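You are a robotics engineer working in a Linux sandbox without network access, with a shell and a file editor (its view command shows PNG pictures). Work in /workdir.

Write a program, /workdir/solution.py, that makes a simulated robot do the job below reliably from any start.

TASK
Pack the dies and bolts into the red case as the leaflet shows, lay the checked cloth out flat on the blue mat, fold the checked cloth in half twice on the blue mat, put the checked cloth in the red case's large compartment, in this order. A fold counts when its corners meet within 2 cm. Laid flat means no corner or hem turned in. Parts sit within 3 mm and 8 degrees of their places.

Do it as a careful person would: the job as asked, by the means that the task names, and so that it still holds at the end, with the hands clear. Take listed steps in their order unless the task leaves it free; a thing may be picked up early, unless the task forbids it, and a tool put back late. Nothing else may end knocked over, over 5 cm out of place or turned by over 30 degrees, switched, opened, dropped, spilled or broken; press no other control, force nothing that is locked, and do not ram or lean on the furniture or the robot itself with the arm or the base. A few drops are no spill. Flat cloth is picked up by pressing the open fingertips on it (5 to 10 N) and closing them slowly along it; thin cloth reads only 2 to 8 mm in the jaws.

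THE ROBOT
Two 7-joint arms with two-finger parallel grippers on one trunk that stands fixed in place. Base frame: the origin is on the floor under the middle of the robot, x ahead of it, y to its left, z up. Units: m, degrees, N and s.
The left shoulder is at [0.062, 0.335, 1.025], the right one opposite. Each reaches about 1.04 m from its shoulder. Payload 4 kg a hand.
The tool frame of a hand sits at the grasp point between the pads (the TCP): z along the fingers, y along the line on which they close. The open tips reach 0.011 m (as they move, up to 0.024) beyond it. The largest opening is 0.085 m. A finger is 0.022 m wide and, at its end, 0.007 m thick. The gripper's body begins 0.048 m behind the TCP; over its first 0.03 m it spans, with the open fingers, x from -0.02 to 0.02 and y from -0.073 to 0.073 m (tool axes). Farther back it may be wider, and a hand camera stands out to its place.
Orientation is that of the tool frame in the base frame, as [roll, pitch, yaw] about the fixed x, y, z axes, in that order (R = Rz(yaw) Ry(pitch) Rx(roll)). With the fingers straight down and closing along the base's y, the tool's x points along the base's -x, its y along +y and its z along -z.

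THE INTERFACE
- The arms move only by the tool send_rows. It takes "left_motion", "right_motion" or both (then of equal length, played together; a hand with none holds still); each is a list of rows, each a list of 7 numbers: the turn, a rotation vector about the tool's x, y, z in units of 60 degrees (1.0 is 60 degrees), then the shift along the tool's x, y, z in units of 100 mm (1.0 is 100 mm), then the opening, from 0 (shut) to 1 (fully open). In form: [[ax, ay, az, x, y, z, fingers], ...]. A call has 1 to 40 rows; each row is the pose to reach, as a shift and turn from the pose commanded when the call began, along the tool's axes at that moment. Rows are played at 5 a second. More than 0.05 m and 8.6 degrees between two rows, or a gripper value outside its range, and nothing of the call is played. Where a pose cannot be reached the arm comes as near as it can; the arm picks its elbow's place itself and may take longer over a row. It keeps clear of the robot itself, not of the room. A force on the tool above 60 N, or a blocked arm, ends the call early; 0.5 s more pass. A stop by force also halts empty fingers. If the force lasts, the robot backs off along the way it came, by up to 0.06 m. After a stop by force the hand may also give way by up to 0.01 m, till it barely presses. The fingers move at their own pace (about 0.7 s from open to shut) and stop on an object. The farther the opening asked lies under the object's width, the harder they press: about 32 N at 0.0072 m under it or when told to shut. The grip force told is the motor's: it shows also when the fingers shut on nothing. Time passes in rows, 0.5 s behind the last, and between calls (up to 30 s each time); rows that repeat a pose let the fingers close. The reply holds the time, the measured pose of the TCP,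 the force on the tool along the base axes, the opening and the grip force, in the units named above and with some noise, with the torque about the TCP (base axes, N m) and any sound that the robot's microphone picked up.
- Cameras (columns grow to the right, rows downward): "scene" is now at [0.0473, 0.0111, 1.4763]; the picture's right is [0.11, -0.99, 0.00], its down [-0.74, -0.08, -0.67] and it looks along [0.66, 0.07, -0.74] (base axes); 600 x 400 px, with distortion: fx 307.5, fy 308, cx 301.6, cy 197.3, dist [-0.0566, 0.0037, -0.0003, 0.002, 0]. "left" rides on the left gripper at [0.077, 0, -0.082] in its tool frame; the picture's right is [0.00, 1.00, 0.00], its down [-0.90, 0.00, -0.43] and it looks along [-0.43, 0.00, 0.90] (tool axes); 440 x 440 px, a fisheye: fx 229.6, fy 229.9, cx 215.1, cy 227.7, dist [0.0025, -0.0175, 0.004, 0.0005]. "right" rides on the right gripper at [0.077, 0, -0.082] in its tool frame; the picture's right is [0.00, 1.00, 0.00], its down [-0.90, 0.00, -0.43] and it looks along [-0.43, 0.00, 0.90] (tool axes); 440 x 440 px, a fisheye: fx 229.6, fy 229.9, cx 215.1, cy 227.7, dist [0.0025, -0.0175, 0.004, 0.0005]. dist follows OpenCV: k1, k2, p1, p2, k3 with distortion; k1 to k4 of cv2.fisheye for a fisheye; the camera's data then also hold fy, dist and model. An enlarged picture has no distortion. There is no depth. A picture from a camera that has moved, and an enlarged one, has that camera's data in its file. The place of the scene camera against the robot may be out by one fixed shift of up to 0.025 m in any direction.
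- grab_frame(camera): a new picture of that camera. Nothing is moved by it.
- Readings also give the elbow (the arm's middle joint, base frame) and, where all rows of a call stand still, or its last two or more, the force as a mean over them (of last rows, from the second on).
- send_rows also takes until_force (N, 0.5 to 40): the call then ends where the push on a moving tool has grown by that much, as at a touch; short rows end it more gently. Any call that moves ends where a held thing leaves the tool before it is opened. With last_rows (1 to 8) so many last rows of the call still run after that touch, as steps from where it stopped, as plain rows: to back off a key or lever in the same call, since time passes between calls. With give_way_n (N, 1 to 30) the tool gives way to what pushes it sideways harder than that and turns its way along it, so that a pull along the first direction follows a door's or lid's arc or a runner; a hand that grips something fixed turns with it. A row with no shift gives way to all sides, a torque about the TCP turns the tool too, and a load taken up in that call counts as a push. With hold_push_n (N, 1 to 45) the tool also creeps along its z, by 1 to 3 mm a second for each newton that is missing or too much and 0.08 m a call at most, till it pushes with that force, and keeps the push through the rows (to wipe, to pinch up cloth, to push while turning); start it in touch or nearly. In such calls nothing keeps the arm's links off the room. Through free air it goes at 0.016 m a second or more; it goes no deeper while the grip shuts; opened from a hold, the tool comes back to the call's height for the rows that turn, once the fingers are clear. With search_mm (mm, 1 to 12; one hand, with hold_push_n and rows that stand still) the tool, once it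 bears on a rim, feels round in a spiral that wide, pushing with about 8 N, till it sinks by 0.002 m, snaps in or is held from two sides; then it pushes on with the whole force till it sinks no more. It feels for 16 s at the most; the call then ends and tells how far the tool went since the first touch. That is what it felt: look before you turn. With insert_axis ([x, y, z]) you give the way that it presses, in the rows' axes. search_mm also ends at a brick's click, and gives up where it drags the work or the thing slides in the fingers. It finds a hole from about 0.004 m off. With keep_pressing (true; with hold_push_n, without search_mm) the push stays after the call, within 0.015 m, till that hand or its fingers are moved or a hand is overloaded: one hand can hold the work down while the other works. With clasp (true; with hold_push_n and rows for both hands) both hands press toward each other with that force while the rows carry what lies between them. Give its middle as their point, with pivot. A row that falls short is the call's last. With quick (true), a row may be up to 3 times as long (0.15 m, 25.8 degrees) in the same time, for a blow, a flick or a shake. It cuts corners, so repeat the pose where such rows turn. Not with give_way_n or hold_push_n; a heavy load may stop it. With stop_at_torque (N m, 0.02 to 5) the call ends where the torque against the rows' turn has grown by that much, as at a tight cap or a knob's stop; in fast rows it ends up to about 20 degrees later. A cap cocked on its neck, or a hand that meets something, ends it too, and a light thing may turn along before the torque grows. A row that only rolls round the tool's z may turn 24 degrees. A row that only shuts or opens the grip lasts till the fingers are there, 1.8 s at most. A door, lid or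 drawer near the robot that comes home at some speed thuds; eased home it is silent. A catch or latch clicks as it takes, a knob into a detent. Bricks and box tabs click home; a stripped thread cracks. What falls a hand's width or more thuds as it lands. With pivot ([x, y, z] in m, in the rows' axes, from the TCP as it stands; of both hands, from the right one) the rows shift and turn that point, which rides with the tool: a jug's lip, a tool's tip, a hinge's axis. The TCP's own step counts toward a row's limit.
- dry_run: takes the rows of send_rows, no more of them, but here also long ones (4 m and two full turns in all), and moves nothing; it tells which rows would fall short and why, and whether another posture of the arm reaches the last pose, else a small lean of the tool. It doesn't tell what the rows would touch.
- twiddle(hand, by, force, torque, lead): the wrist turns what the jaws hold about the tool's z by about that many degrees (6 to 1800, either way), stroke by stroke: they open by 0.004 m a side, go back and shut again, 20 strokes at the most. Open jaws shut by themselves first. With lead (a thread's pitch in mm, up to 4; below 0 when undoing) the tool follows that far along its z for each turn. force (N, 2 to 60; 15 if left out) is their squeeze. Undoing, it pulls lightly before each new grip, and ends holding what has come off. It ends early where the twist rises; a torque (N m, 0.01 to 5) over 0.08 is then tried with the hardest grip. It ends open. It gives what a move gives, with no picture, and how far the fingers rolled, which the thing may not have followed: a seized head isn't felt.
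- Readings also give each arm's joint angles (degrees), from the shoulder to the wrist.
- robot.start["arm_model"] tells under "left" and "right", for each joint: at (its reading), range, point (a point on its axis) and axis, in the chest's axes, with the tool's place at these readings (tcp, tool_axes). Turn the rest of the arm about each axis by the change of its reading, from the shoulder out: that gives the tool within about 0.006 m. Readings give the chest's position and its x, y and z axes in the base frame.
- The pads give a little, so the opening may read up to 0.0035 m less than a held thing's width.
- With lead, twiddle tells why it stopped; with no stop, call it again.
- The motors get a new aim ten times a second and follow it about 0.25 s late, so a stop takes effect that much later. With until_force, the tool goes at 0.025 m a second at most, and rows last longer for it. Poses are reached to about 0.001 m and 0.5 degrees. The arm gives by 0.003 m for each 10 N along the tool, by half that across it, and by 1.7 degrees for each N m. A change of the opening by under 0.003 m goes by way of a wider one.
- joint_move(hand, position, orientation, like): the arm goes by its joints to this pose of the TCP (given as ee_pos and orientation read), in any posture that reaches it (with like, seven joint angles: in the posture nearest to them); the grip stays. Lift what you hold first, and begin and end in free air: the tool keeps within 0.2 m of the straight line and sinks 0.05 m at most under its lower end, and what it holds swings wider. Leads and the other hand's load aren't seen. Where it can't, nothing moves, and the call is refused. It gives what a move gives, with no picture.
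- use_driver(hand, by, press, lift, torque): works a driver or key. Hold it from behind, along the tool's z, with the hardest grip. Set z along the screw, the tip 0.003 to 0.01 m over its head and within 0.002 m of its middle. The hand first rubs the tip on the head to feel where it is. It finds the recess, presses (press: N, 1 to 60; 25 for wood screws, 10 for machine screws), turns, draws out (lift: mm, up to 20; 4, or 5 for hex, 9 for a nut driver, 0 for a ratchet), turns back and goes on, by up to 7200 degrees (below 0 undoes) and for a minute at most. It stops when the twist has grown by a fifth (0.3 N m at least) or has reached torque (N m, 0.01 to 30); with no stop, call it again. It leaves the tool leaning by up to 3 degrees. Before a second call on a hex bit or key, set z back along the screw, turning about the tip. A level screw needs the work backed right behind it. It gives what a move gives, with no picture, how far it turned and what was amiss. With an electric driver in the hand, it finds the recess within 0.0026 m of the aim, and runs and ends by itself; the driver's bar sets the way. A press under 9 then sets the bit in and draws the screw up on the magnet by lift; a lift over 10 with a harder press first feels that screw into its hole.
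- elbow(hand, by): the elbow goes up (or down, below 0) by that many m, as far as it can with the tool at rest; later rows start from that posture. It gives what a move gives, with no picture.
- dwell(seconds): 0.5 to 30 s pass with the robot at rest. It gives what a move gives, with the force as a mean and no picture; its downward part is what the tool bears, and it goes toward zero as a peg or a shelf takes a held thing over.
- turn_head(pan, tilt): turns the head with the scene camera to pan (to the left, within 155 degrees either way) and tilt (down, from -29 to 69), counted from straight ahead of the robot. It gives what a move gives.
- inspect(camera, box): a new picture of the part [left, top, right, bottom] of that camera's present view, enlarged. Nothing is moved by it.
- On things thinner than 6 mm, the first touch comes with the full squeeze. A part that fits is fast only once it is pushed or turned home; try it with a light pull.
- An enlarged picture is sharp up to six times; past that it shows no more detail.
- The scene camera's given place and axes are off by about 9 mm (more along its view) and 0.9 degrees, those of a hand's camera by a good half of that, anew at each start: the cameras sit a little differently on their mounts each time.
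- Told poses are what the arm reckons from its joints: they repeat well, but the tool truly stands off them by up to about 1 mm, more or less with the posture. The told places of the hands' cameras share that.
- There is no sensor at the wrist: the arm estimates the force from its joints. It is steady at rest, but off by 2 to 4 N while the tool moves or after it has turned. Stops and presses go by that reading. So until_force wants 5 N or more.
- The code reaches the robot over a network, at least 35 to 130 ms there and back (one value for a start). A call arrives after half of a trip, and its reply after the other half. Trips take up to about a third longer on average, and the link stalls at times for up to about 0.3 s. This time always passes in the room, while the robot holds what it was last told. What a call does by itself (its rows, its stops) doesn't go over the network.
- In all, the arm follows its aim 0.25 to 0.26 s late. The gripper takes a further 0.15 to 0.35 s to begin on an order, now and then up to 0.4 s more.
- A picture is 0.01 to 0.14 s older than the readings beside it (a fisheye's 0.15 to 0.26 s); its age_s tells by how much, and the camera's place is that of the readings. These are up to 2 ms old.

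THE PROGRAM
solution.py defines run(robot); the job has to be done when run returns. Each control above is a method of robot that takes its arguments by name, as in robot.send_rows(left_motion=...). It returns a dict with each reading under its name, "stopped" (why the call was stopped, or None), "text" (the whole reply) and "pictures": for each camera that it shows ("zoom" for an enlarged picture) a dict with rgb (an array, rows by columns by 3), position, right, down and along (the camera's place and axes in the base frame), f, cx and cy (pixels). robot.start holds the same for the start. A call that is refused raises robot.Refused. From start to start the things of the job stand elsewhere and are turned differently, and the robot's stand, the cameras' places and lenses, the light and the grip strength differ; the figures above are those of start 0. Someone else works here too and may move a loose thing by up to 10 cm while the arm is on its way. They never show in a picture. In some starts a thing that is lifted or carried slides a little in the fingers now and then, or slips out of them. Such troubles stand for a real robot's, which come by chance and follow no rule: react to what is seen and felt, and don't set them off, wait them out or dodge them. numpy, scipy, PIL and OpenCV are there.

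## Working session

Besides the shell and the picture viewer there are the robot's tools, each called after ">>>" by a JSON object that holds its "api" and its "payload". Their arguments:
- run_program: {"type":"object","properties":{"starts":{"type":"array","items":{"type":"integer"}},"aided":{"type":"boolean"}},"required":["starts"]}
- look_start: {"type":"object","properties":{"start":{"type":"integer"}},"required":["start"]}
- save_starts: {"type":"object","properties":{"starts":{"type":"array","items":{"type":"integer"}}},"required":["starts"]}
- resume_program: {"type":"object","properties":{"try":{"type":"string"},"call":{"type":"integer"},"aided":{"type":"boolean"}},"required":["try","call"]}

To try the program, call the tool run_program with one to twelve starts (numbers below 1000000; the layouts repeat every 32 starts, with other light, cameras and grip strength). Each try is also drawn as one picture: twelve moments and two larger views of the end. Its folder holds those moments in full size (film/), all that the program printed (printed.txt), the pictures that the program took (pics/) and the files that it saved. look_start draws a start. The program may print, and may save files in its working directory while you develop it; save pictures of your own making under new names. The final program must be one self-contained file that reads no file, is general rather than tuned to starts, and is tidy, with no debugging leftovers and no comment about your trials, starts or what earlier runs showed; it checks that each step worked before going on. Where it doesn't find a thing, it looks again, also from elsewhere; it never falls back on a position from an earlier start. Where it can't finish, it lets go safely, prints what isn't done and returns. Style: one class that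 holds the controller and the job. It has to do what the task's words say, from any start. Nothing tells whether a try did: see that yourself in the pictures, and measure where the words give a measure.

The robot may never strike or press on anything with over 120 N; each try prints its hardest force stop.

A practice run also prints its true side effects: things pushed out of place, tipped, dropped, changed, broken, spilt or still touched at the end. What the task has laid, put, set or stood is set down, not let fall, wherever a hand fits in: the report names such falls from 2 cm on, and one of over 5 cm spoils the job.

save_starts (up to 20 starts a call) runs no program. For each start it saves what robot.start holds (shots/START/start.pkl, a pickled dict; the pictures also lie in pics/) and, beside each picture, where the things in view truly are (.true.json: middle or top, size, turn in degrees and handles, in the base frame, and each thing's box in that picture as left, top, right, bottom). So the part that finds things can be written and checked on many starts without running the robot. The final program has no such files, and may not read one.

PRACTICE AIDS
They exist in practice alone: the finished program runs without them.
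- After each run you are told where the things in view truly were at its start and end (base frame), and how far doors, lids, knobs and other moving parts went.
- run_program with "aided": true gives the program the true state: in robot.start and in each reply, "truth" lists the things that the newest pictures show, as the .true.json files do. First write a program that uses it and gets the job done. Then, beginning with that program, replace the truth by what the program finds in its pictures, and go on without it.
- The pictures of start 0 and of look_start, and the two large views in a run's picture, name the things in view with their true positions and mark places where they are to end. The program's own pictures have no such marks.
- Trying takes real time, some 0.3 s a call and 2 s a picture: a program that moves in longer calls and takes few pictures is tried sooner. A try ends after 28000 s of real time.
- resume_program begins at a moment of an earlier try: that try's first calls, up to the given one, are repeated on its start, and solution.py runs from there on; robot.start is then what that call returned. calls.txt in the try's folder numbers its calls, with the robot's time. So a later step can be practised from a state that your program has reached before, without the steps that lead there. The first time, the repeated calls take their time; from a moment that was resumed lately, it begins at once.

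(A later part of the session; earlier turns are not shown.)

```bash
cd /workdir && cat src/40_cloth.py
```

```text
    # ------------------------------------------------------------------ seeing the cloth

    def look_at_cloth(self):
        """Looks down on the mat and makes out the cloth on it; None if it is not there."""
        hand, other, middle = self.near_hand, self.far_hand, np.zeros(2)
        square_on = -self.outward(hand, middle)
        self.travel({hand: self.viewpoint(hand, middle, 0.17, 0.36, square_on),
                     other: self.rest[other]})
        return self.cloth_in(self.enlarge(hand, at_height(level_grid(middle, MAT_HALF, 0.01), 0)))

    def red_lines(self, rgb):
        """How much thin red lines stand out from the pale parts of a map's colours."""
        red = np.nan_to_num(redness(rgb))
        pale = np.median(np.append(red[blueness(rgb) < -0.035], 0))
        red = np.maximum(cv2.GaussianBlur(np.maximum(red, pale - 0.015), (0, 0), 1.0), pale)
        return cv2.morphologyEx(red.astype(np.float32), cv2.MORPH_TOPHAT, disc(6))

    def heap_in(self, picture):
        """Level points, 1 cm apart, that the cloth covers in a picture.  Only its red lines tell it
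        from the table."""
        ground = level_grid((0.02, 0), (MAT_HALF[0] + 0.05, 0.55), MAP_STEP)
        rgb = self.colours(picture, at_height(ground, 0.01))
        other_red = ndimage.maximum_filter(ndimage.minimum_filter(redness(rgb) > 0.15, 6), 40)
        threads = (self.red_lines(rgb) > 0.01) & (rgb.max(-1) > 60) & ~other_red
        labels = ndimage.label(threads)[0]
        threads &= (np.bincount(labels.ravel()) > 80)[labels]
        patch = largest_patch(cv2.morphologyEx(threads.astype(np.uint8), cv2.MORPH_CLOSE, disc(24)))
        return ground[::10, ::10][patch[::10, ::10]]

    def find_heap(self):
        """A spot near the middle of the cloth with room for a pinch, wherever on the table it lies."""
        known, self.heap = self.heap, self.heap[:0]
        for spot in (known.mean(0) if len(known) else self.lost_at, *SEARCH_SPOTS, self.in_case(COMPARTMENT)[:2]):
            hand = self.nearest_hand(spot)
            self.take_turn(hand, self.viewpoint(hand, spot, 0.17, 0.32, 0, 10))
            heap = self.heap_in(self.enlarge(hand, at_height(level_grid(spot, 0.17, 0.01), 0.01)))
            if len(heap) > 30:
                room = self.clearance(at_height(heap, 0)[:, None], [0])
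                return heap[np.argmin(length(heap - heap.mean(0)) + 0.7 * heap[:, X].clip(0.13) - 5 * room)]
        raise RuntimeError("the cloth is not to be found")

    def cloth_in(self, picture):
        ground = level_grid((0, 0), MAP_HALF, MAP_STEP)
        rgb = self.colours(picture, at_height(ground, 0.004))
        blue = cv2.GaussianBlur(blueness(rgb), (0, 0), 0.8)
        if (blue <= 0.1).sum() < 2000:
            return None
        level = 0.35 * np.median(blue[blue > 0.15]) + 0.65 * np.median(blue[blue <= 0.1])
        mask = cv2.morphologyEx((blue < level).astype(np.uint8), cv2.MORPH_OPEN, disc(1))
        mask = ndimage.binary_fill_holes(largest_patch(mask)).astype(np.uint8)
        contour = cv2.findContours(mask, cv2.RETR_EXTERNAL, cv2.CHAIN_APPROX_NONE)[0][0][:, 0]
        outline = ground[contour[:, 1], contour[:, 0]]
        area = cv2.contourArea(outline.astype(np.float32), oriented=True)
        outline = ndimage.gaussian_filter1d(outline[::1 if area > 0 else -1], 1.2, 0, mode="wrap")
        depth = ndimage.distance_transform_edt(np.pad(mask, 1), MAP_STEP)[1:-1, 1:-1]
        cloth = Cloth(depth.astype(np.float32), self.red_lines(rgb), outline, abs(area), [])
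        return cloth._replace(tips=self.tips_of(cloth))

    def tips_of(self, cloth):
        """The places where the outline turns sharply."""
        outline = cloth.outline
        ahead = bearing(np.roll(outline, -14, axis=0) - outline)
        turn = wrap(ahead - bearing(outline - np.roll(outline, 14, axis=0)))
        tips = []
        peaks = (turn > 30) & (turn >= ndimage.maximum_filter1d(turn, 29, mode="wrap"))
        for index in np.flatnonzero(peaks):
            near = np.roll(outline, -index, axis=0)
            if any(length(tip.point - near[0]) < 0.01 for tip in tips):
                continue
            first, last = bearing(near[22] - near[4]), bearing(near[-22] - near[-4])
            angle = (last - first) % 360
            tip = Tip(near[0], first + angle / 2, angle, False)
            tips.append(tip._replace(corner=self.is_corner(cloth, tip)))
        return tips

    def is_corner(self, cloth, tip):
        """Tells the cloth's own corners from the ends of folds: no red line runs close by them."""
        strong = np.percentile(cloth.lines[cloth.depth > 0], 92)
        lines = level_grid((0, 0), MAP_HALF, MAP_STEP)[(cloth.lines > 0.55 * strong) & (cloth.depth > 0.0015)]
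        return bool(tip.angle < 125 and (length(lines - tip.point) < 0.0155).sum() < 6)

    def four_corners(self, cloth):
        """The points of the outline that reach farthest into its bounding rectangle's corners."""
        angle = cv2.minAreaRect(cloth.outline.astype(np.float32))[2]
        diagonals = direction(wrap(angle, 90) + np.array([45, 135, 225, 315]))
        return cloth.outline[np.argmax(diagonals @ cloth.outline.T, axis=1)]

    def flaws(self, cloth, size):
        """How far the cloth strays from a given size or from straight hems, near to far and across."""
        corners = self.four_corners(cloth)
        marks = length(cloth.outline - corners[:, None]).argmin(1)
        hems = np.split(np.roll(cloth.outline, -marks[0], axis=0), (marks[1:] - marks[0]) % len(cloth.outline))
        sides = np.roll(corners, -1, axis=0) - corners
        waves = [np.ptp(np.vstack([hem, corner]) @ turned(unit(side), 90))
                 for hem, corner, side in zip(hems, corners, sides)]
        misfits = np.abs(length(sides) - np.tile(size, 2) * CLOTH_SIDE)
        return np.maximum(np.roll(waves, 1), 0.7 * misfits).reshape(2, 2).max(0)

    def middle_lines(self, cloth):
        """The two lines that halve the cloth: from its left to its right edge, and near to far."""
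        corners = self.four_corners(cloth)
        middles = (corners + np.roll(corners, -1, axis=0)) / 2
        lines = [first + np.linspace(-0.2, 1.2, 500)[:, None] * (last - first)
                 for first, last in (middles[::2], middles[1::2])]
        return [line[on_map(cloth.depth, line) > 0.0005][[0, -1]] for line in lines]

    # ------------------------------------------------------------------ holding the cloth

    def cheapest(self, hand, poses, costs, count=40):
        """The cheapest usable ones of rows of poses, with their costs.  A stretched arm costs extra."""
        wrists = poses[:, :3] - WRIST_BACK * tool_axes(poses)[:, :, 2]
        costs = costs + 1000 * np.maximum(length(wrists - self.shoulder(hand)) - EASY_REACH, 0)
        found = []
        for batch in np.array_split(np.argsort(costs), len(costs) // 150 + 1):
            found.extend(batch[self.usable(hand, poses[batch])])
            if len(found) >= count:
                break
        found = np.array(found[:3 * count], int)
        return poses[found], costs[found]

    def touch_choices(self, hand, spots, headings, costs, gap, pitches=LEANS):
        """Poses with the fingertips on the mat, given a spot and a cost for each of some headings."""
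        index, pitches = combinations(range(len(headings)), pitches).astype(int).T
        spots = np.broadcast_to(spots, (len(headings), 2))[index]
        headings, costs = np.array(headings)[index], np.broadcast_to(costs, len(headings))[index]
        poses = touching(at_height(spots, MAT_TOP), headings, pitches, 0, gap)
        wound = np.abs(wrap(headings - self.outward(hand, spots)))
        return self.cheapest(hand, poses, costs + 0.8 * np.abs(pitches) + 0.1 * wound)

    def spot_choices(self, hand, spot, gap, pitches=LEANS):
        """Poses with the fingertips on one spot of the mat, turned any way."""
        headings = self.outward(hand, spot) + np.arange(-90, 91, 15.0)
        return self.touch_choices(hand, spot, headings, 0, gap, pitches)

    def tip_choices(self, hand, cloth, point, heading, gap):
        """Poses for a pinch as near to a point as leaves both fingertips well on the cloth."""
        headings = heading + np.arange(-180, 180, 15.0)
        near = level_grid(point, 0.06, 0.002).reshape(-1, 2)
        ahead, aside = direction(headings)[:, None], direction(headings + 90)[:, None]
        depth = np.min([on_map(cloth.depth, near + side * offset) for side in (1, -1)
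                        for offset in (aside * (gap / 2 + 0.004), ahead * 0.015)], axis=0)
        off = length(near - point) + 10 * np.maximum(gap / 4 - depth, 0)
        costs = 0.8 * np.abs(wrap(headings - heading, 180)) + 1000 * off.min(1)
        return self.touch_choices(hand, near[off.argmin(1)], headings, costs, gap)

    def hold_choices(self, hand, point, heading, pitch):
        """Poses that hold the cloth at a point, the less turned from the given angles the better."""
        turns, pitches, rolls = combinations(np.arange(-120, 121, 15), np.arange(-24, 66, 12),
                                             np.arange(-48, 49, 12)).T
        poses = touching(point, heading + turns, pitches, rolls, 0)
        poses[:, Z] += 0.008 * np.abs(np.sin(np.radians(rolls)))
        costs = np.abs(turns) + 0.5 * np.abs(pitches - pitch) + 0.8 * np.abs(rolls)
        return self.cheapest(hand, poses, costs)

    def pair_up(self, choices):
        """The cheapest poses, one from each hand's choices, that keep the arms apart."""
        if not all(len(poses) for poses, _ in choices.values()):
            return None, np.inf
        if len(choices) == 1:
            (hand, (poses, costs)), = choices.items()
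            return {hand: poses[0]}, costs[0]
        balls = {hand: self.arm_balls(hand, self.postures(hand, poses)[0], poses)
                 for hand, (poses, _) in choices.items()}
        cost = choices["left"][1][:, None] + choices["right"][1]
        for batch in np.array_split(np.argsort(cost, axis=None), cost.size // 300 + 1):
            left, right = np.unravel_index(batch, cost.shape)
            apart = self.arms_clearance(balls["left"][left], balls["right"][right]) > 0.012
            if apart.any():
                left, right = left[apart][0], right[apart][0]
                poses = choices["left"][0][left], choices["right"][0][right]
                return dict(zip(HANDS, poses)), cost[left, right]
        return None, np.inf

    def handiest(self, choices):
        """Of both hands' choices the cheapest pose, by its hand."""
        hands = [hand for hand in HANDS if len(choices[hand][0])]
        if not hands:
            raise RuntimeError("the cloth is out of reach")
        hand = min(hands, key=lambda hand: choices[hand][1][0])
        return {hand: choices[hand][0][0]}

    def has_hold(self, hand):
        return self.gap[hand] == 0 and self.width(hand) > 0.0009

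    def hover_over(self, poses):
        """Takes hands to just above the poses, an idle hand out of the way; returns where they are."""
        hover = {hand: changed(pose, -tool_axes(pose)[:, 2] * 0.005) for hand, pose in poses.items()}
        self.travel({**self.rest, **hover}, 0.09)
        return hover

    def pinch(self, poses, toward=None):
        """Presses open fingertips on the cloth and shuts them slowly; True if all have cloth.

        A fingertip on the side of the given point stays where it is, so as not to pull there."""
        hover = self.hover_over(poses)
        ways = {}
        for hand, pose in hover.items():
            closing = direction(pose[HEADING] + 90)
            share = 0 if toward is None else closing @ unit(toward - fingertips(pose)[:2])
            gaps = pose[GAP] * np.array([1, 1, 1, 1, 1, 0.8, 0.6, 0.4, 0.2, 0, 0])
            ways[hand] = [changed(pose, at_height(closing * share * (pose[GAP] - late) / 2, 0), gap=gap)
                          for late, gap in zip(gaps, gaps[1:])]
        self.move(ways, hold_push_n=8)
        self.move({hand: [changed(self.pose(hand), UP * 0.012)] * 2 for hand in poses})
        return all(self.has_hold(hand) for hand in poses)

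    def stroke(self, poses, shifts, force, run_ins=((0, 0),)):
        """Glides fingertips low over the cloth by their run-ins, presses, and slides them by their shifts."""
        hover = self.hover_over({hand: changed(pose, -at_height(run_in, 0))
                                 for (hand, pose), run_in in zip(poses.items(), run_ins)})
        hover = {hand: changed(pose, at_height(run_in, 0)) for (hand, pose), run_in in zip(hover.items(), run_ins)}
        if np.any(run_ins):
            self.move({hand: [pose] for hand, pose in hover.items()}, 0.01)
        self.move({hand: [pose] * 4 + [changed(pose, at_height(shift, 0))]
                   for (hand, pose), shift in zip(hover.items(), shifts)}, 0.007, hold_push_n=force)
        self.move({hand: [changed(self.pose(hand), UP * 0.04)] for hand in poses})

    def let_go(self, hands, gap=PINCH_GAP, sweep=(0, 0)):
        """Opens the hands by a gap and lifts them; a sweep on the way lays the pinched ridge over."""
        sweep = at_height(sweep, 0)
        poses = {hand: changed(self.pose(hand), sweep / 6, gap=min(self.width(hand) + gap, OPEN))
                 for hand in hands}
        self.move({hand: [pose] * 3 + [changed(pose, sweep + UP * z) for z in (0.002, 0.04)]
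                   for hand, pose in poses.items()}, 0.013)

    def plan_carry(self, poses, stations, turns=0.0, leans=None):
        """Ways on which hands take the cloth through stations (a point for each hand), and a cost.

        At each station the hands are turned from the given poses, and may be given a lean: a level
        vector that tells which way the fingers slant, and how far."""
        ways, worst = {hand: [] for hand in poses}, 0.0
        for index, (station, turn) in enumerate(zip(stations, np.broadcast_to(turns, len(stations)))):
            choices = {}
            for (hand, pose), point in zip(poses.items(), station):
                heading = pose[HEADING] + turn
                pitch = min(pose[PITCH], 24) if leans is None else leans[index] @ direction(heading)
                choices[hand] = self.hold_choices(hand, point, heading, pitch)
            chosen, cost = self.pair_up(choices)
            if chosen is None:
                return None, np.inf
            worst = max(worst, cost)
            for hand, pose in chosen.items():
                ways[hand].append(pose)
        return ways, worst

    def carry(self, poses, stations, turns=0.0, leans=None, step=0.028):
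        """Takes the cloth, pinched in the given poses, through stations; True if it stays held."""
        ways, _ = self.plan_carry(poses, stations, turns, leans)
        if ways is None:
            raise RuntimeError("the arms cannot carry the cloth that way")
        self.note("CARRY", *[np.array(way)[:, 3:6].round().astype(int).tolist() for way in ways.values()])
        self.go(ways, step=step)
< truncated lines 253-310 >
...(self, cloth):
        """Pairs of points to lift the cloth by, with the odds that they lie on one hem."""
        pairs = []
        for first, second in itertools.combinations(cloth.tips, 2):
            chord = second.point - first.point
            slants = wrap(np.array([first.inward - bearing(chord), bearing(-chord) - second.inward]))
            askew = min(np.abs(wrap(slants - side)).max() for side in (45, -45))
            odds = (0.1, 0.3, 1.0)[first.corner + second.corner] * np.interp(askew, (15, 45), (1, 0.5))
            odds *= np.interp(length(chord), (0.07, 0.1, 0.25, 0.275, 0.3), (0, 0.8, 1, 1, 0.05))
            pairs.append((odds, np.array([first.point, second.point])))
        for tip in cloth.tips:
            for end in self.hem_ends(cloth, tip) if tip.corner else ():
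                odds = np.interp(length(end - tip.point), (0.09, 0.12, 0.2), (0, 0.45, 0.7))
                pairs.append((odds, np.array([tip.point, end])))
        for points in self.lifted_by[-1:]:
            pairs = [(odds * (0.3 if odds < 0.8 and length(pair[:, None] - points).min(1).max() < 0.06
                              else 1), pair) for odds, pair in pairs]
        return sorted((pair for pair in pairs if pair[0] > 0.12), key=lambda pair: -pair[0])

    def plan_spread(self, cloth, points, gap):
        """How to lift the cloth by two points, the left hand's first, and which way to lay it.

        It is laid toward the side that the held hem faces, or that hem would end turned over."""
        chord = bearing(points[0] - points[1])
        facing = np.sign((points.mean(0) - cloth.outline.mean(0)) @ direction(chord + 90))
        options = []
        for across in (0, 90, 180):
            heading = across + 90 * facing
            place = CLOTH_PLACE - (0.015 * (across != 90), 0)
            middles = self.trailing(place + 0.125 * direction(heading), heading, 0.24, 0.035)
            cost = self.strain(self.abreast(middles, across, 0.22)) + 0.3 * abs(wrap(across - chord))
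            backhand = 150 * (abs(heading) == 180 and cloth.area > 0.6 * CLOTH_SIDE ** 2)
            options.append((cost + backhand + self.strain([points]), across, middles))
        cost, across, middles = min(options, key=lambda option: option[0])
        if np.isinf(cost):
            return cost, None, across, middles
        poses, awkward = self.pair_up({
            hand: self.tip_choices(hand, cloth, point, chord + 90, gap)
            for hand, point in zip(HANDS, points)})
        return cost + awkward, poses, across, middles

    def span(self):
        return length(fingertips(self.pose("left")) - fingertips(self.pose("right")))

    def draw_taut(self, across):
        """Moves the hands apart till the cloth pulls, or as far as one hem could reach."""
        outward = at_height(direction(across), 0) * max(CLOTH_SIDE - self.span(), 0.002) / 2
        self.move({hand: [changed(self.pose(hand), sign * outward)]
                   for hand, sign in zip(HANDS, (1, -1))}, 0.004, until_force=5)

    def spread_once(self, cloth, gap):
        """Lifts the cloth in both hands and lays it down again; False if a pinch missed."""
        plans = [(odds, *self.plan_spread(cloth, points, gap))
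                 for odds, pair in self.pairs_to_lift(cloth)[:5] for points in (pair, pair[::-1])]
        plans = [plan for plan in plans if np.isfinite(plan[1])]
        if not plans:
            self.trail_out(self.spot_by_edge(cloth))
            return True
        odds, cost, poses, across, middles = max(plans, key=lambda plan: plan[0] - plan[1] / 600)
        self.note("PAIR", odds, cost, across, [fingertips(p)[:2] for p in poses.values()], [p[3:5] for p in poses.values()])
        caught = self.pinch(poses, np.mean([fingertips(pose)[:2] for pose in poses.values()], axis=0))
        if caught:
            left, right = (fingertips(self.pose(hand)) for hand in HANDS)
            turn = wrap(across - bearing(left - right))
            lean = self.LEAN * unit(middles[-1, :2] - middles[0, :2])
            over = at_height(middles[[0, -1]].mean(0), 0.28)
            if self.hoist(poses, over, (over + middles[0]) / 2, turn, min(self.span() - 0.005, 0.22), lean):
                self.draw_taut(across)
            self.note("SPAN", self.span(), [self.width(h) for h in HANDS])
            stations = self.abreast(middles, across, self.span() - 0.008)
            self.carry(poses, stations, turn, np.outer((1, 1, 1, 0.55, 0.45), lean))
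            self.lifted_by.append(stations[-1, :, :2])
        self.let_go(HANDS)
        return caught

    def spot_by_edge(self, cloth):
        """Some spot of the cloth, near its outline, that has room for both fingertips."""
        ground = level_grid((0, 0), MAP_HALF, MAP_STEP)
        spots = ground[np.abs(cloth.depth - min(0.026, cloth.depth.max())) < 0.002]
        return spots[self.chance.integers(len(spots))]

    def smooth(self, cloth, axis):
        """Draws the cloth across the mat by two corners: wrinkles sink, and what is tucked under
        rolls out behind.  It goes along the given axis, to the side that has more room."""
        corners = self.four_corners(cloth)
        middle = corners.mean(0)
        wish = np.eye(2)[axis] * np.sign(CLOTH_PLACE[axis] - middle[axis])
        hems = np.stack([corners, np.roll(corners, -1, axis=0)], axis=1)
        hem = hems[np.argmax(hems.mean(1) @ wish)]
        ahead = turned(unit(hem[0] - hem[1]), 90)
        way = ahead * np.clip(CLOTH_PLACE @ wish + CLOTH_ROOM[axis] - (hem @ wish).max(), 0.015, 0.08)
        plans = []
        for ends in (hem, hem[::-1]):
            spots = ends + 0.018 * unit(middle - ends)
            poses, cost = self.pair_up({hand: self.spot_choices(hand, spot + way * (wish[X] > 0), 0.002)
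                                        for hand, spot in zip(HANDS, spots)})
            plans.append((cost, poses, spots))
        cost, poses, spots = min(plans, key=lambda plan: plan[0])
        self.note("SMOOTH", cost, way)
        if poses:
            poses = {hand: changed(pose, at_height(-way * (wish[X] > 0), 0)) for hand, pose in poses.items()}
            self.stroke(poses, way + 0.007 * unit(spots - spots.mean(0)), 6, 0.03 * unit(spots - middle))

    def spread_cloth(self):
        """Lays the cloth out flat on the mat and returns it as seen."""
        gap, areas, smoothed = PINCH_GAP, [], np.zeros(2)
        for _ in range(45):
            cloth = self.look_at_cloth()
            if cloth is None or cloth.area < 0.014:
                self.trail_out(self.find_heap())
                continue
            flaws = self.flaws(cloth, (1, 1))
            areas.append(cloth.area / CLOTH_SIDE ** 2)
            stalled = len(areas) > 2 and areas[-1] - areas[-3] < 0.25 * (1.01 - areas[-3])
            if flaws.max() < (0.011 if stalled else 0.007) and sum(tip.corner for tip in cloth.tips) >= 4:
                return cloth
            if areas[-1] > 0.8 and not stalled:
                axis = np.argmax(flaws * 0.6 ** (smoothed // 2) * (0.7, 1))
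                self.smooth(cloth, axis)
                smoothed[axis] += 1
            else:
                gap = PINCH_GAP if self.spread_once(cloth, gap) else min(gap + 0.005, 0.045)
                areas, smoothed = [], np.zeros(2)
        raise RuntimeError("the cloth does not come to lie flat")

    # ------------------------------------------------------------------ folding and stowing

    def crease_choices(self, hand, end, inward, at_open_edge):
        """Poses for a pinch across a crease, near one end.

        Where two layers lie open, the fingers' lowest edge has to be on the very rim."""
        spot = end + 0.014 * direction(inward)
        if not at_open_edge:
            return self.touch_choices(hand, spot, (inward, inward + 180), (0, 10), PINCH_GAP)
        return self.touch_choices(hand, spot, (inward,), 0, PINCH_GAP, range(30, 55, 6))

    def plan_fold(self, ends, place, heading, open_end):
        """How the left and the right hand take the ends of a crease and lay it toward a heading."""
        chord = bearing(ends[0] - ends[1])
        turn = wrap(heading + 90 - chord, 180) if heading else wrap(90 - chord)
        end = place + (CLOTH_SIDE / 4 - 0.015) * direction(heading)
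        stations = self.abreast(self.trailing(end, heading, CLOTH_SIDE / 2 - 0.013, 0.07 if heading else 0.03),
                                chord + turn, length(ends[0] - ends[1]) - 0.03)
        if abs(turn) > 120 or np.isinf(self.strain([at_height(ends, 0), *stations])):
            return np.inf, None, stations, turn
        poses, cost = self.pair_up({
            hand: self.crease_choices(hand, end, inward, np.array_equal(end, open_end))
            for hand, end, inward in zip(HANDS, ends, (chord + 180, chord))})
        if poses:
            cost += 0.3 * abs(turn) + self.plan_carry(poses, stations, turn)[1]
        return cost, poses, stations, turn

    def fold(self, creases, heading, open_end=None):
        """Lifts the cloth at both ends of the handiest crease, so that its halves hang side by
        side, and lays it down with the crease toward the heading.  Returns it as seen then."""
        place = FOLDED_PLACE + (0, -0.055 - 0.04 * (self.shoulder("left") - self.shoulder("right"))[X] if heading else 0)
        plans = [self.plan_fold(ends, place, heading, open_end)
                 for crease in creases for ends in (crease, crease[::-1])]
        cost, poses, stations, turn = min(plans, key=lambda plan: plan[0])
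        if np.isinf(cost):
            raise RuntimeError("the arms cannot reach the crease")
        self.note("FOLD", cost, turn, [fingertips(p)[:2] for p in poses.values()], [p[3:5] for p in poses.values()])
        sweep = np.zeros(2)
        if self.pinch(poses):
            left, right = (fingertips(pose) for pose in poses.values())
            self.hoist(poses, (left + right) / 2, stations[0].mean(0), turn, length(left - right) - 0.002)
            self.carry(poses, stations, turn, step=0.025)
            sweep = 0.022 * direction(heading)
        self.let_go(HANDS, 0.013, sweep)
        return self.look_at_cloth()

    def bare_lower_layer(self, edge, inward):
        """Slides the upper layer back from the open edge, so that a pinch there takes the lower."""
        poses = self.handiest({hand: self.touch_choices(hand, edge + 0.026 * direction(inward),
                                                        (inward,), 0, 0.002, range(10, 50, 6))
                               for hand in HANDS})
        self.stroke({hand: changed(pose, UP * 0.003) for hand, pose in poses.items()},
                    [0.02 * direction(inward)], 3)

    def pat(self, spot, height):
        """Presses the stacked corners down: they tend to stand up."""
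        poses = self.handiest({hand: self.spot_choices(hand, spot, 0.004, range(0, 50, 6))
                               for hand in HANDS})
        self.stroke({hand: changed(pose, UP * height) for hand, pose in poses.items()}, [(0, 0.001)], 3)

    def is_folded(self, cloth, size):
        return cloth is not None and self.flaws(cloth, size).max() < 0.013

    def fold_twice(self, cloth):
        """Folds the flat cloth in half twice; returns it as seen, or None where a fold went wrong."""
        for _ in range(3):
            if cloth and cloth.area > 0.9 * CLOTH_SIDE ** 2:
                cloth = self.fold(self.middle_lines(cloth), 0)
        if not self.is_folded(cloth, (0.5, 1)):
            return None
        for _ in range(3):
            if cloth and cloth.area > 0.44 * CLOTH_SIDE ** 2:
                crease = self.middle_lines(cloth)[1]
                self.bare_lower_layer(crease[0], bearing(crease[1] - crease[0]))
                cloth = self.fold([crease], -90, crease[0])
        if not self.is_folded(cloth, (0.5, 0.5)):
            return None
        corners = self.four_corners(cloth)
        self.pat(corners[1] + 0.01 * unit(corners[3] - corners[1]), 0.005)
        return cloth

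    def scoop_choices(self, hand, spot, heading, end):
        """Poses with one fingertip on the folded cloth and the other on the mat before its crease."""
        pitches = np.array([10, -10, -15, -20, *range(15, 56, 5)])
        pitches = pitches[self.usable(hand, touching(end, 0, pitches, 0, 0))]
        poses = touching(at_height(spot, MAT_TOP), heading, pitches, 5, SCOOP_GAP)
        return self.cheapest(hand, poses, np.abs(pitches - 1)) if len(poses) else (poses, pitches)

    def is_stowed(self):
        """Whether the cloth lies folded in the compartment, with the walls bare all round."""
        middle, hand = self.in_case(COMPARTMENT)[:2], self.packer
        self.take_turn(hand, self.viewpoint(hand, middle, 0.13, 0.3, -self.outward(hand, middle)))
        picture = self.enlarge(hand, at_height(level_grid(middle, 0.13, 0.01), 0.01))
        floor = self.in_case(level_grid(COMPARTMENT, 0.087, 0.002), 0.008)
        covered = (redness(self.colours(picture, floor)) < 0.15).sum() * 0.002 ** 2
        walls = self.case_walls()[0][:, None] + at_height(level_grid((0, 0), 0.003, 0.001).reshape(-1, 2), 0)
        hidden = (redness(self.colours(picture, walls)) < 0.15).all(1).sum() * 0.002
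        self.note("STOWED", covered / CLOTH_SIDE ** 2, hidden)
        return 0.2 < covered / CLOTH_SIDE ** 2 < 0.32 and hidden < 0.01

    def stow_cloth(self, cloth):
        """Takes the folded cloth by its crease and draws it over the case's wall into the
        compartment; True if it then lies there as it should."""
        aheads, heights = (0.165, 0.115, 0.025, -0.025, -0.04), (0.025, 0.05, 0.05, 0.035, 0.014)
        for _ in range(4):
            trailing, crease = self.middle_lines(cloth)[0]
            spot = crease + (SCOOP_GAP / 2 - 0.008) * unit(trailing - crease)
            points = self.in_case(COMPARTMENT + np.outer(aheads, (0, 1)), heights)
            poses = self.handiest({
                hand: self.scoop_choices(hand, spot, bearing(crease - trailing) + 90, points[-1])
                for hand in HANDS})
            (hand, pose), = poses.items()
            if self.pinch(poses, trailing):
                self.lost_at = points[2, :2]
                self.go({hand: touching(points, self.case[3], pose[PITCH], np.zeros(5), 0)}, step=0.025)
                self.let_go([hand], 0.014, 0.018 * direction(self.case[3] - 90))
                return self.is_stowed()
            self.let_go([hand])
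            cloth = self.look_at_cloth()
            if not self.is_folded(cloth, (0.5, 0.5)):
                break
        return False

    def put_cloth_away(self):
        """Spreads, folds and stows the cloth; where a step goes wrong, it is spread out again."""
        for _ in range(5):
            cloth = self.fold_twice(self.spread_cloth())
            if cloth:
                self.check_case()
                if self.stow_cloth(cloth):
                    return
        raise RuntimeError("the cloth does not stay folded")
```

```bash
cd /workdir && cat src/90_run.py exp/dev.py exp/w1.py exp/e10.py exp/eb.py exp/e13.py tools/build.py tools/cf.py tools/cs.py
```

```text
    # ------------------------------------------------------------------ the job

    def retreat(self):
        """Sets down whatever the hands hold, and takes them out of the way."""
        holding = {hand: self.pose(hand) for hand in HANDS if self.has_hold(hand)}
        if holding:
            self.move({hand: [changed(pose, UP * (0.008 - fingertips(pose)[Z]))]
                       for hand, pose in holding.items()}, until_force=8)
            self.let_go(holding, 0.012)
        for hand in [*self.rest] * 2:
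            with contextlib.suppress(RuntimeError, self.robot.Refused):
                self.travel({hand: self.rest[hand]})

    def attempt(self, step):
        """Does a step, starting over after troubles; returns the last one if it never gets through."""
        for _ in range(4):
            try:
                return step()
            except (RuntimeError, self.robot.Refused) as error:
                trouble = error
                self.note("TROUBLE", error)
            self.retreat()
        return trouble

    def work(self):
        steps = {"finding the mat": self.find_workplace,
                 "packing the dies and bolts": self.pack_parts,
                 "spreading, folding and stowing the cloth": self.put_cloth_away}
        for index, step in enumerate(steps.values()):
            if trouble := self.attempt(step):
                print(f"Stopped because {trouble}.  Not done: {'; '.join(list(steps)[index:])}.")
                return
        self.retreat()
        print("The parts are packed, and the cloth lies folded in the case.")


def run(robot):
    DieSetJob(robot).work()
import os, time, json, pickle, traceback
np.set_printoptions(precision=4, suppress=True, linewidth=200)
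class Dev(DieSetJob):
    CAP=1000; REAL=3000
    def __init__(self, robot):
        self.n=0; self.t0=time.time(); self.log=open('log.txt','w'); self.pics=0
        super().__init__(robot); pickle.dump(dict(robot.start),open('start.pkl','wb'))
    def note(self,*a):
        print(f"[{self.n} {self.readings['clock']:.0f}s {time.time()-self.t0:.0f}r]",*a,file=self.log,flush=True)
    def state(self):
        return {k:v for k,v in self.__dict__.items() if k not in('robot','log','readings','first_pictures','t0','pics','loose','packed')}|dict(mirages=[],loose_=[(x.shape.name,*x[1:]) for x in self.loose],packed_=[SEATS.index(x) for x in self.packed])
    def call(self,control,**kw):
        self.n+=1
        if self.readings['clock']>self.CAP or time.time()-self.t0>self.REAL or os.path.exists('/workdir/STOP'): raise TimeoutError('cap')
        r=super().call(control,**kw)
        if control in('grab_frame','inspect'):
            p=dict(next(iter(r['pictures'].values())),camera=kw['camera'])
            pickle.dump(dict(pic=p,state=self.state(),readings={k:v for k,v in self.readings.items() if k!='pictures'}),open(f'p{self.n:03d}.pkl','wb'))
            self.note(' ',control,kw)
        else:
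            hs=[h for h in HANDS if h+'_motion' in kw or kw.get('hand')==h]
            self.note(' ',control,{k:(len(v) if 'motion' in k else v) for k,v in kw.items() if k not in('position','orientation','like','hand')},*[f"{h[0]}{self.pose(h).round(4)} F{r[h+'_ft_force']} w{r[h+'_gripper_width']} g{r[h+'_grasp_force']} e{self.to_table(h,r[h+'_elbow'],np.eye(3))[0].round(2)} j{self.joints(h).round().astype(int).tolist()}" for h in hs],(r['stopped'] or '')[:150],{k:v for k,v in r.items() if not k.startswith(('left_','right_','chest','head')) and 'joints allow' not in k and k not in('stopped','text','clock','truth','pictures')} or '')
        return r
    def true(self,name):
        return [t for t in self.readings.get('truth',[]) if name in t['name']]
    def tt(self,p): return self.to_table(self.near_hand,p,np.eye(3))[0]
    def own(self):
        c=self.true('checked cloth')
        return np.array([self.tt(p) for p in c[0]['own_corners']]) if c else np.full((4,3),9.)
    def peek(self,box=None):
        p=self.first_pictures['scene']
        px=self.project(p,np.array([[-.2,.25,0],[-.2,-.25,0],[.2,.25,.36],[.2,-.25,.36]]) if box is None else np.array(box))
        self.call('inspect',camera='scene',box=[int(v) for v in (*np.maximum(px.min(0),0),*np.minimum(px.max(0),(600,400)))])
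    def look_at_cloth(self,*a,**k):
        c=super().look_at_cloth(*a,**k); t=self.true('checked cloth')
        self.note('CLOTH',c and round(c.area,4),self.own().round(3).tolist(),t and (t[0]['lies_open'],t[0]['top_z']))
        return c
    @classmethod
    def resume(cls,robot,run,upto=9999):
        import glob,re
        if '_' not in run:
            key=lambda d:abs(np.array(pickle.load(open(sorted(glob.glob(d+'/p*.pkl'))[-1],'rb'))['readings']['head pan, tilt'])-robot.start['head pan, tilt']).sum()
            run=min(glob.glob(f'/workdir/runs/{run}_*'),key=key).split('/')[-1]; print(run)
        s=cls.__new__(cls); d=pickle.load(open([f for f in sorted(glob.glob(f'/workdir/runs/{run}/p*.pkl')) if int(f[-7:-4])<=upto][-1],'rb'))
        s.__dict__.update(d['state']); s.loose=[Sighting({q.shape.name:q.shape for q in SEATS}[x[0]],*x[1:]) for x in d['state'].get('loose_',[])]; s.packed=[SEATS[i] for i in d['state'].get('packed_',[])]; s.robot=robot; s.n=0; s.t0=time.time(); s.log=open('log.txt','w')
        s.readings={**d['readings'],**robot.start}
        st=pickle.load(open(glob.glob(f"/workdir/runs/*_start{run.split('start')[1]}/start.pkl")[0],'rb'))
        now=s.readings; s.readings=st; s.first_pictures={n:s.prepare(st['pictures'][n],n) for n in s.frame}; s.readings=now
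        s.gap={h:(s.width(h) if s.readings[h+'_grasp_force']<3 else 0) for h in HANDS}
        return s
class E(Dev):
    REAL=3300; CAP=1500
    def move_on(self,seen,seat):
        super().move_on(seen,seat)
        self.note('TRUE',[(self.tt(t['centre']).round(3).tolist(),t['tilt']) for t in self.true(seat.shape.name) if 'centre' in t])
    def flaws(self,c,size):
        f=super().flaws(c,size); self.note('flaw',f.round(4),sum(t.corner for t in c.tips),round(f.max(),4)); return f
    def is_stowed(self):
        r=super().is_stowed(); self.note('CLOTH',0,self.own().round(3).tolist(),(0,)); return r
def run(robot):
    s=E(robot); v=int(robot.start['pictures']['scene']['f']*10); s.LEAN=(24,54)[v%2]; s.note('VAR',s.LEAN)
    try: s.work()
    except Exception: s.note(traceback.format_exc()); print('EXC')
class E(Dev):
    SPREADS=8
    def is_corner(self,c,t): return bool(length(self.own()[:,:2]-t.point).min()<.010 and t.angle<125)
    def peek(self,*a):
        super().peek(*a); self.note('HANG',[self.width(h) for h in HANDS],self.own().round(3).tolist())
    def flaw(self,c):
        f=super().flaw(c); self.note('flaw',round(f,4)); return f
    def find_heap(self): return self.tt(self.true('checked cloth')[0]['centre'])[:2]
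    def clear_mat(self,T):
        P=[self.tt(t['centre']) for t in T if 'die' in t['name'] and 'case' not in t['name']]
        for i,c in enumerate(P):
            if c[1]<.205:
                h='left'; G=level_grid((-.125,.30),(.055,.06),.01).reshape(-1,2)
                d=G[np.argmax(length(G[:,None]-np.array(P)[:,:2]).min(1))]; P[i]=np.array([*d,c[2]])
                for pt in range(0,70,5):
                    g=np.array([*c+UP*.015,0,pt,0,.06]); g[0]-=.012*np.sin(np.radians(pt)); g[2]-=.012*(1-np.cos(np.radians(pt))); e=changed(g,P[i]-c)
                    if self.usable(h,np.array([g,e])).all(): break
                self.travel({h:g}); self.move({h:[changed(g,gap=0)]*2+[changed(g,UP*.06,gap=0),changed(e,UP*.06,gap=0),changed(e,gap=0),changed(e,gap=0),e,e]})
def run(robot):
    s=E(robot); T=robot.start['truth']; v=int(robot.start['pictures']['scene']['f']*10)
    try:
        s.find_workplace(); s.travel({s.near_hand:s.rest[s.near_hand]}) if s.near_hand=='right' else 0; s.clear_mat(T); s.readings['truth']=T
        if s.near_hand=='right': s.travel({'left':s.rest['left']})
        s.trail_out(s.find_heap())
        c=s.spread_cloth(); g=(.024,.032)[v%2]; s.note('VAR',g)
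        s.fold(s.creases_of(c),np.array([-.06,0]),(0,180),g); c=s.look_at_cloth()
        s.fold(s.creases_of(c)[1:],np.array([-.06,-.05]),(-90,),.04); c=s.look_at_cloth()
    except Exception: s.note(traceback.format_exc()); print('EXC')
class E(Dev):
    SPREADS=8
    def is_corner(self,c,t): return bool(length(self.own()[:,:2]-t.point).min()<.010 and t.angle<125)
    def at(self,p,heading,pitch,roll=0,gap=0.):
        q=touching(np.array(p,float),np.array([heading],float),pitch,roll,gap)[0]; q[Z]+=.007*abs(np.sin(np.radians(roll))); return q
    def mid(self,p,heading,pitch,gap):
        return self.at(at_height(np.array(p[:2])-direction(heading)*.01*np.sign(pitch),MAT_TOP),heading,pitch,0,gap)
    def thru(self,*st,**o): return self.go({h:[q[h] for q in st] for h in st[0]},**o)
    def see(self):
        c=self.look_at_cloth(); self.note('flaw',round(self.flaw(c),4)); return c
    def rub(self,poses,shifts,n=6,step=.008):
        hover={h:changed(p,UP*.005) for h,p in poses.items()}; self.travel(hover,.08)
        self.move({h:[p]*4+[changed(p,at_height(shifts[h],0))] for h,p in hover.items()},step,hold_push_n=n)
        self.move({h:[changed(self.pose(h),UP*.04)] for h in poses})
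    def hang(self): self.note('HANG',[self.width(h) for h in HANDS],self.own().round(3).tolist())
    def slip_out(self,hands,gap=.014):
        P={h:changed(self.pose(h),gap=gap) for h in hands}
        self.move({h:[p,p,changed(p,-tool_axes(p)[:,2]*.05)] for h,p in P.items()},.012)
def run(robot):
    s=E.resume(robot,FROM)
    try: go(s)
    except Exception: s.note(traceback.format_exc()); print('EXC')
FROM='020_start11'
def go(s):
    c=tent3(s,s.see())
import sys,glob
src=''.join(open(f).read() for f in sorted(glob.glob('/workdir/src/*.py')))
open('/workdir/tools/core.py','w').write(src)
for f in sys.argv[1:]: src+='\n'+open(f).read()
open('/workdir/solution.py','w').write(src)
# cf.py cols scale RUN [lo hi]: looks at folded cloth, centred; true corners with heights
import sys; from ld import *
ims=[];lab=[];cols=int(sys.argv[1]);sc=float(sys.argv[2]); lo,hi=map(float,sys.argv[4:6]) if len(sys.argv)>4 else (0,.42); H=.11 if hi<.45 else .155
for d in sorted(glob.glob(f'/workdir/runs/{sys.argv[3]}*'),key=lambda d:int(d.split('start')[1])):
    fold=False
    for l in open(d+'/log.txt'):
        if '] FOLD' in l: fold=True
        if '] CLOTH' in l and (fold or 'CLOTH 0 ' in l):
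            fold=False; n=int(l.split()[0][1:]); s,p=load(f'{d}/p{n:03d}.pkl'); t=s.true('checked cloth')[0]; c=s.tt(t['centre'])[:2]
            if not lo<t['lies_open']<hi: continue
            im=top(s,p,c,H,.001/sc,.007); px=lambda q:(int((H+c[1]-q[1])*1000*sc),int((H+c[0]-q[0])*1000*sc))
            for q in t['own_corners']: q=s.tt(q); cv2.circle(im,px(q),3,(0,255,0) if q[2]>.0055 else (0,0,255),1)
            ims.append(im); lab.append(f"{d.split('start')[1]} #{n} {t['lies_open']}")
mont(ims,cols,'/workdir/view/a.png',1,lab)
import sys,re,glob,ast,numpy as np
for d in sorted(glob.glob(f'/workdir/runs/{sys.argv[1]}*'),key=lambda d:int(d.split('start')[1])):
    o=[]
    L=open(d+"/log.txt").read().splitlines(); fold=False; k=[i for i,l in enumerate(L) if "] CLOTH" in l]
    if not k: continue
    L=L[k[0]:]
    for l in L:
        n=l.split(' ')[0][1:]
        if 'hold_push' in l and 'search' not in l: o.append('w'+'/'.join('%.1f'%(1000*float(x)) for x in re.findall(r' w([\d.]+)',l)))
        elif '] CLOTH' in l:
            m=re.search(r'CLOTH (\S+) (\[\[.*\]\]) \(?([\d.]*)',l);C=np.array(ast.literal_eval(m[2]))*1000
            D=sorted((np.linalg.norm((C[i]-C[j])[:2]),np.linalg.norm(C[i]-C[j])) for i in range(4) for j in range(i))
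            o.append(f'|#{n} {m[3]}'+''.join(' <%.0f,%.0f>'%x for x in D if x[0]<60 and fold))
        elif '] flaw' in l: o.append('f%.0f'%(1000*float(l.split()[-1])))
        elif '] PAIR' in l: o.append('p%.2f'%float(l.split()[4])); fold=False
        elif '] SPAN' in l: o.append('s%.0f'%(1000*float(l.split()[4]))+('!' if re.search(r'0\.0[,\]]|0\.000',l) else ''))
        elif '] FOLD' in l: o.append('FOLD'); fold=True
        elif "] TROUBLE" in l: o.append("<<"+l.split("TROUBLE")[1][:30]+">>")
        elif "] STOWED" in l: o.append("STOW%.2f,%.3f"%tuple(map(float,l.split()[-2:])))
        elif "out of reach" in l: o.append("OOR#"+n)
        elif 'Error' in l and not l.startswith(' '): o.append(l[:90])
        elif 'stopped' in l and 'as much as was asked' not in l: o.append(f'(#{n} '+l[l.index('stopped'):][15:75]+')')
        elif n=='1': fold=False
    print(d.split('/')[-1],' '.join(o),[l for l in L if l.startswith('[')][-1].split(']')[0])
```

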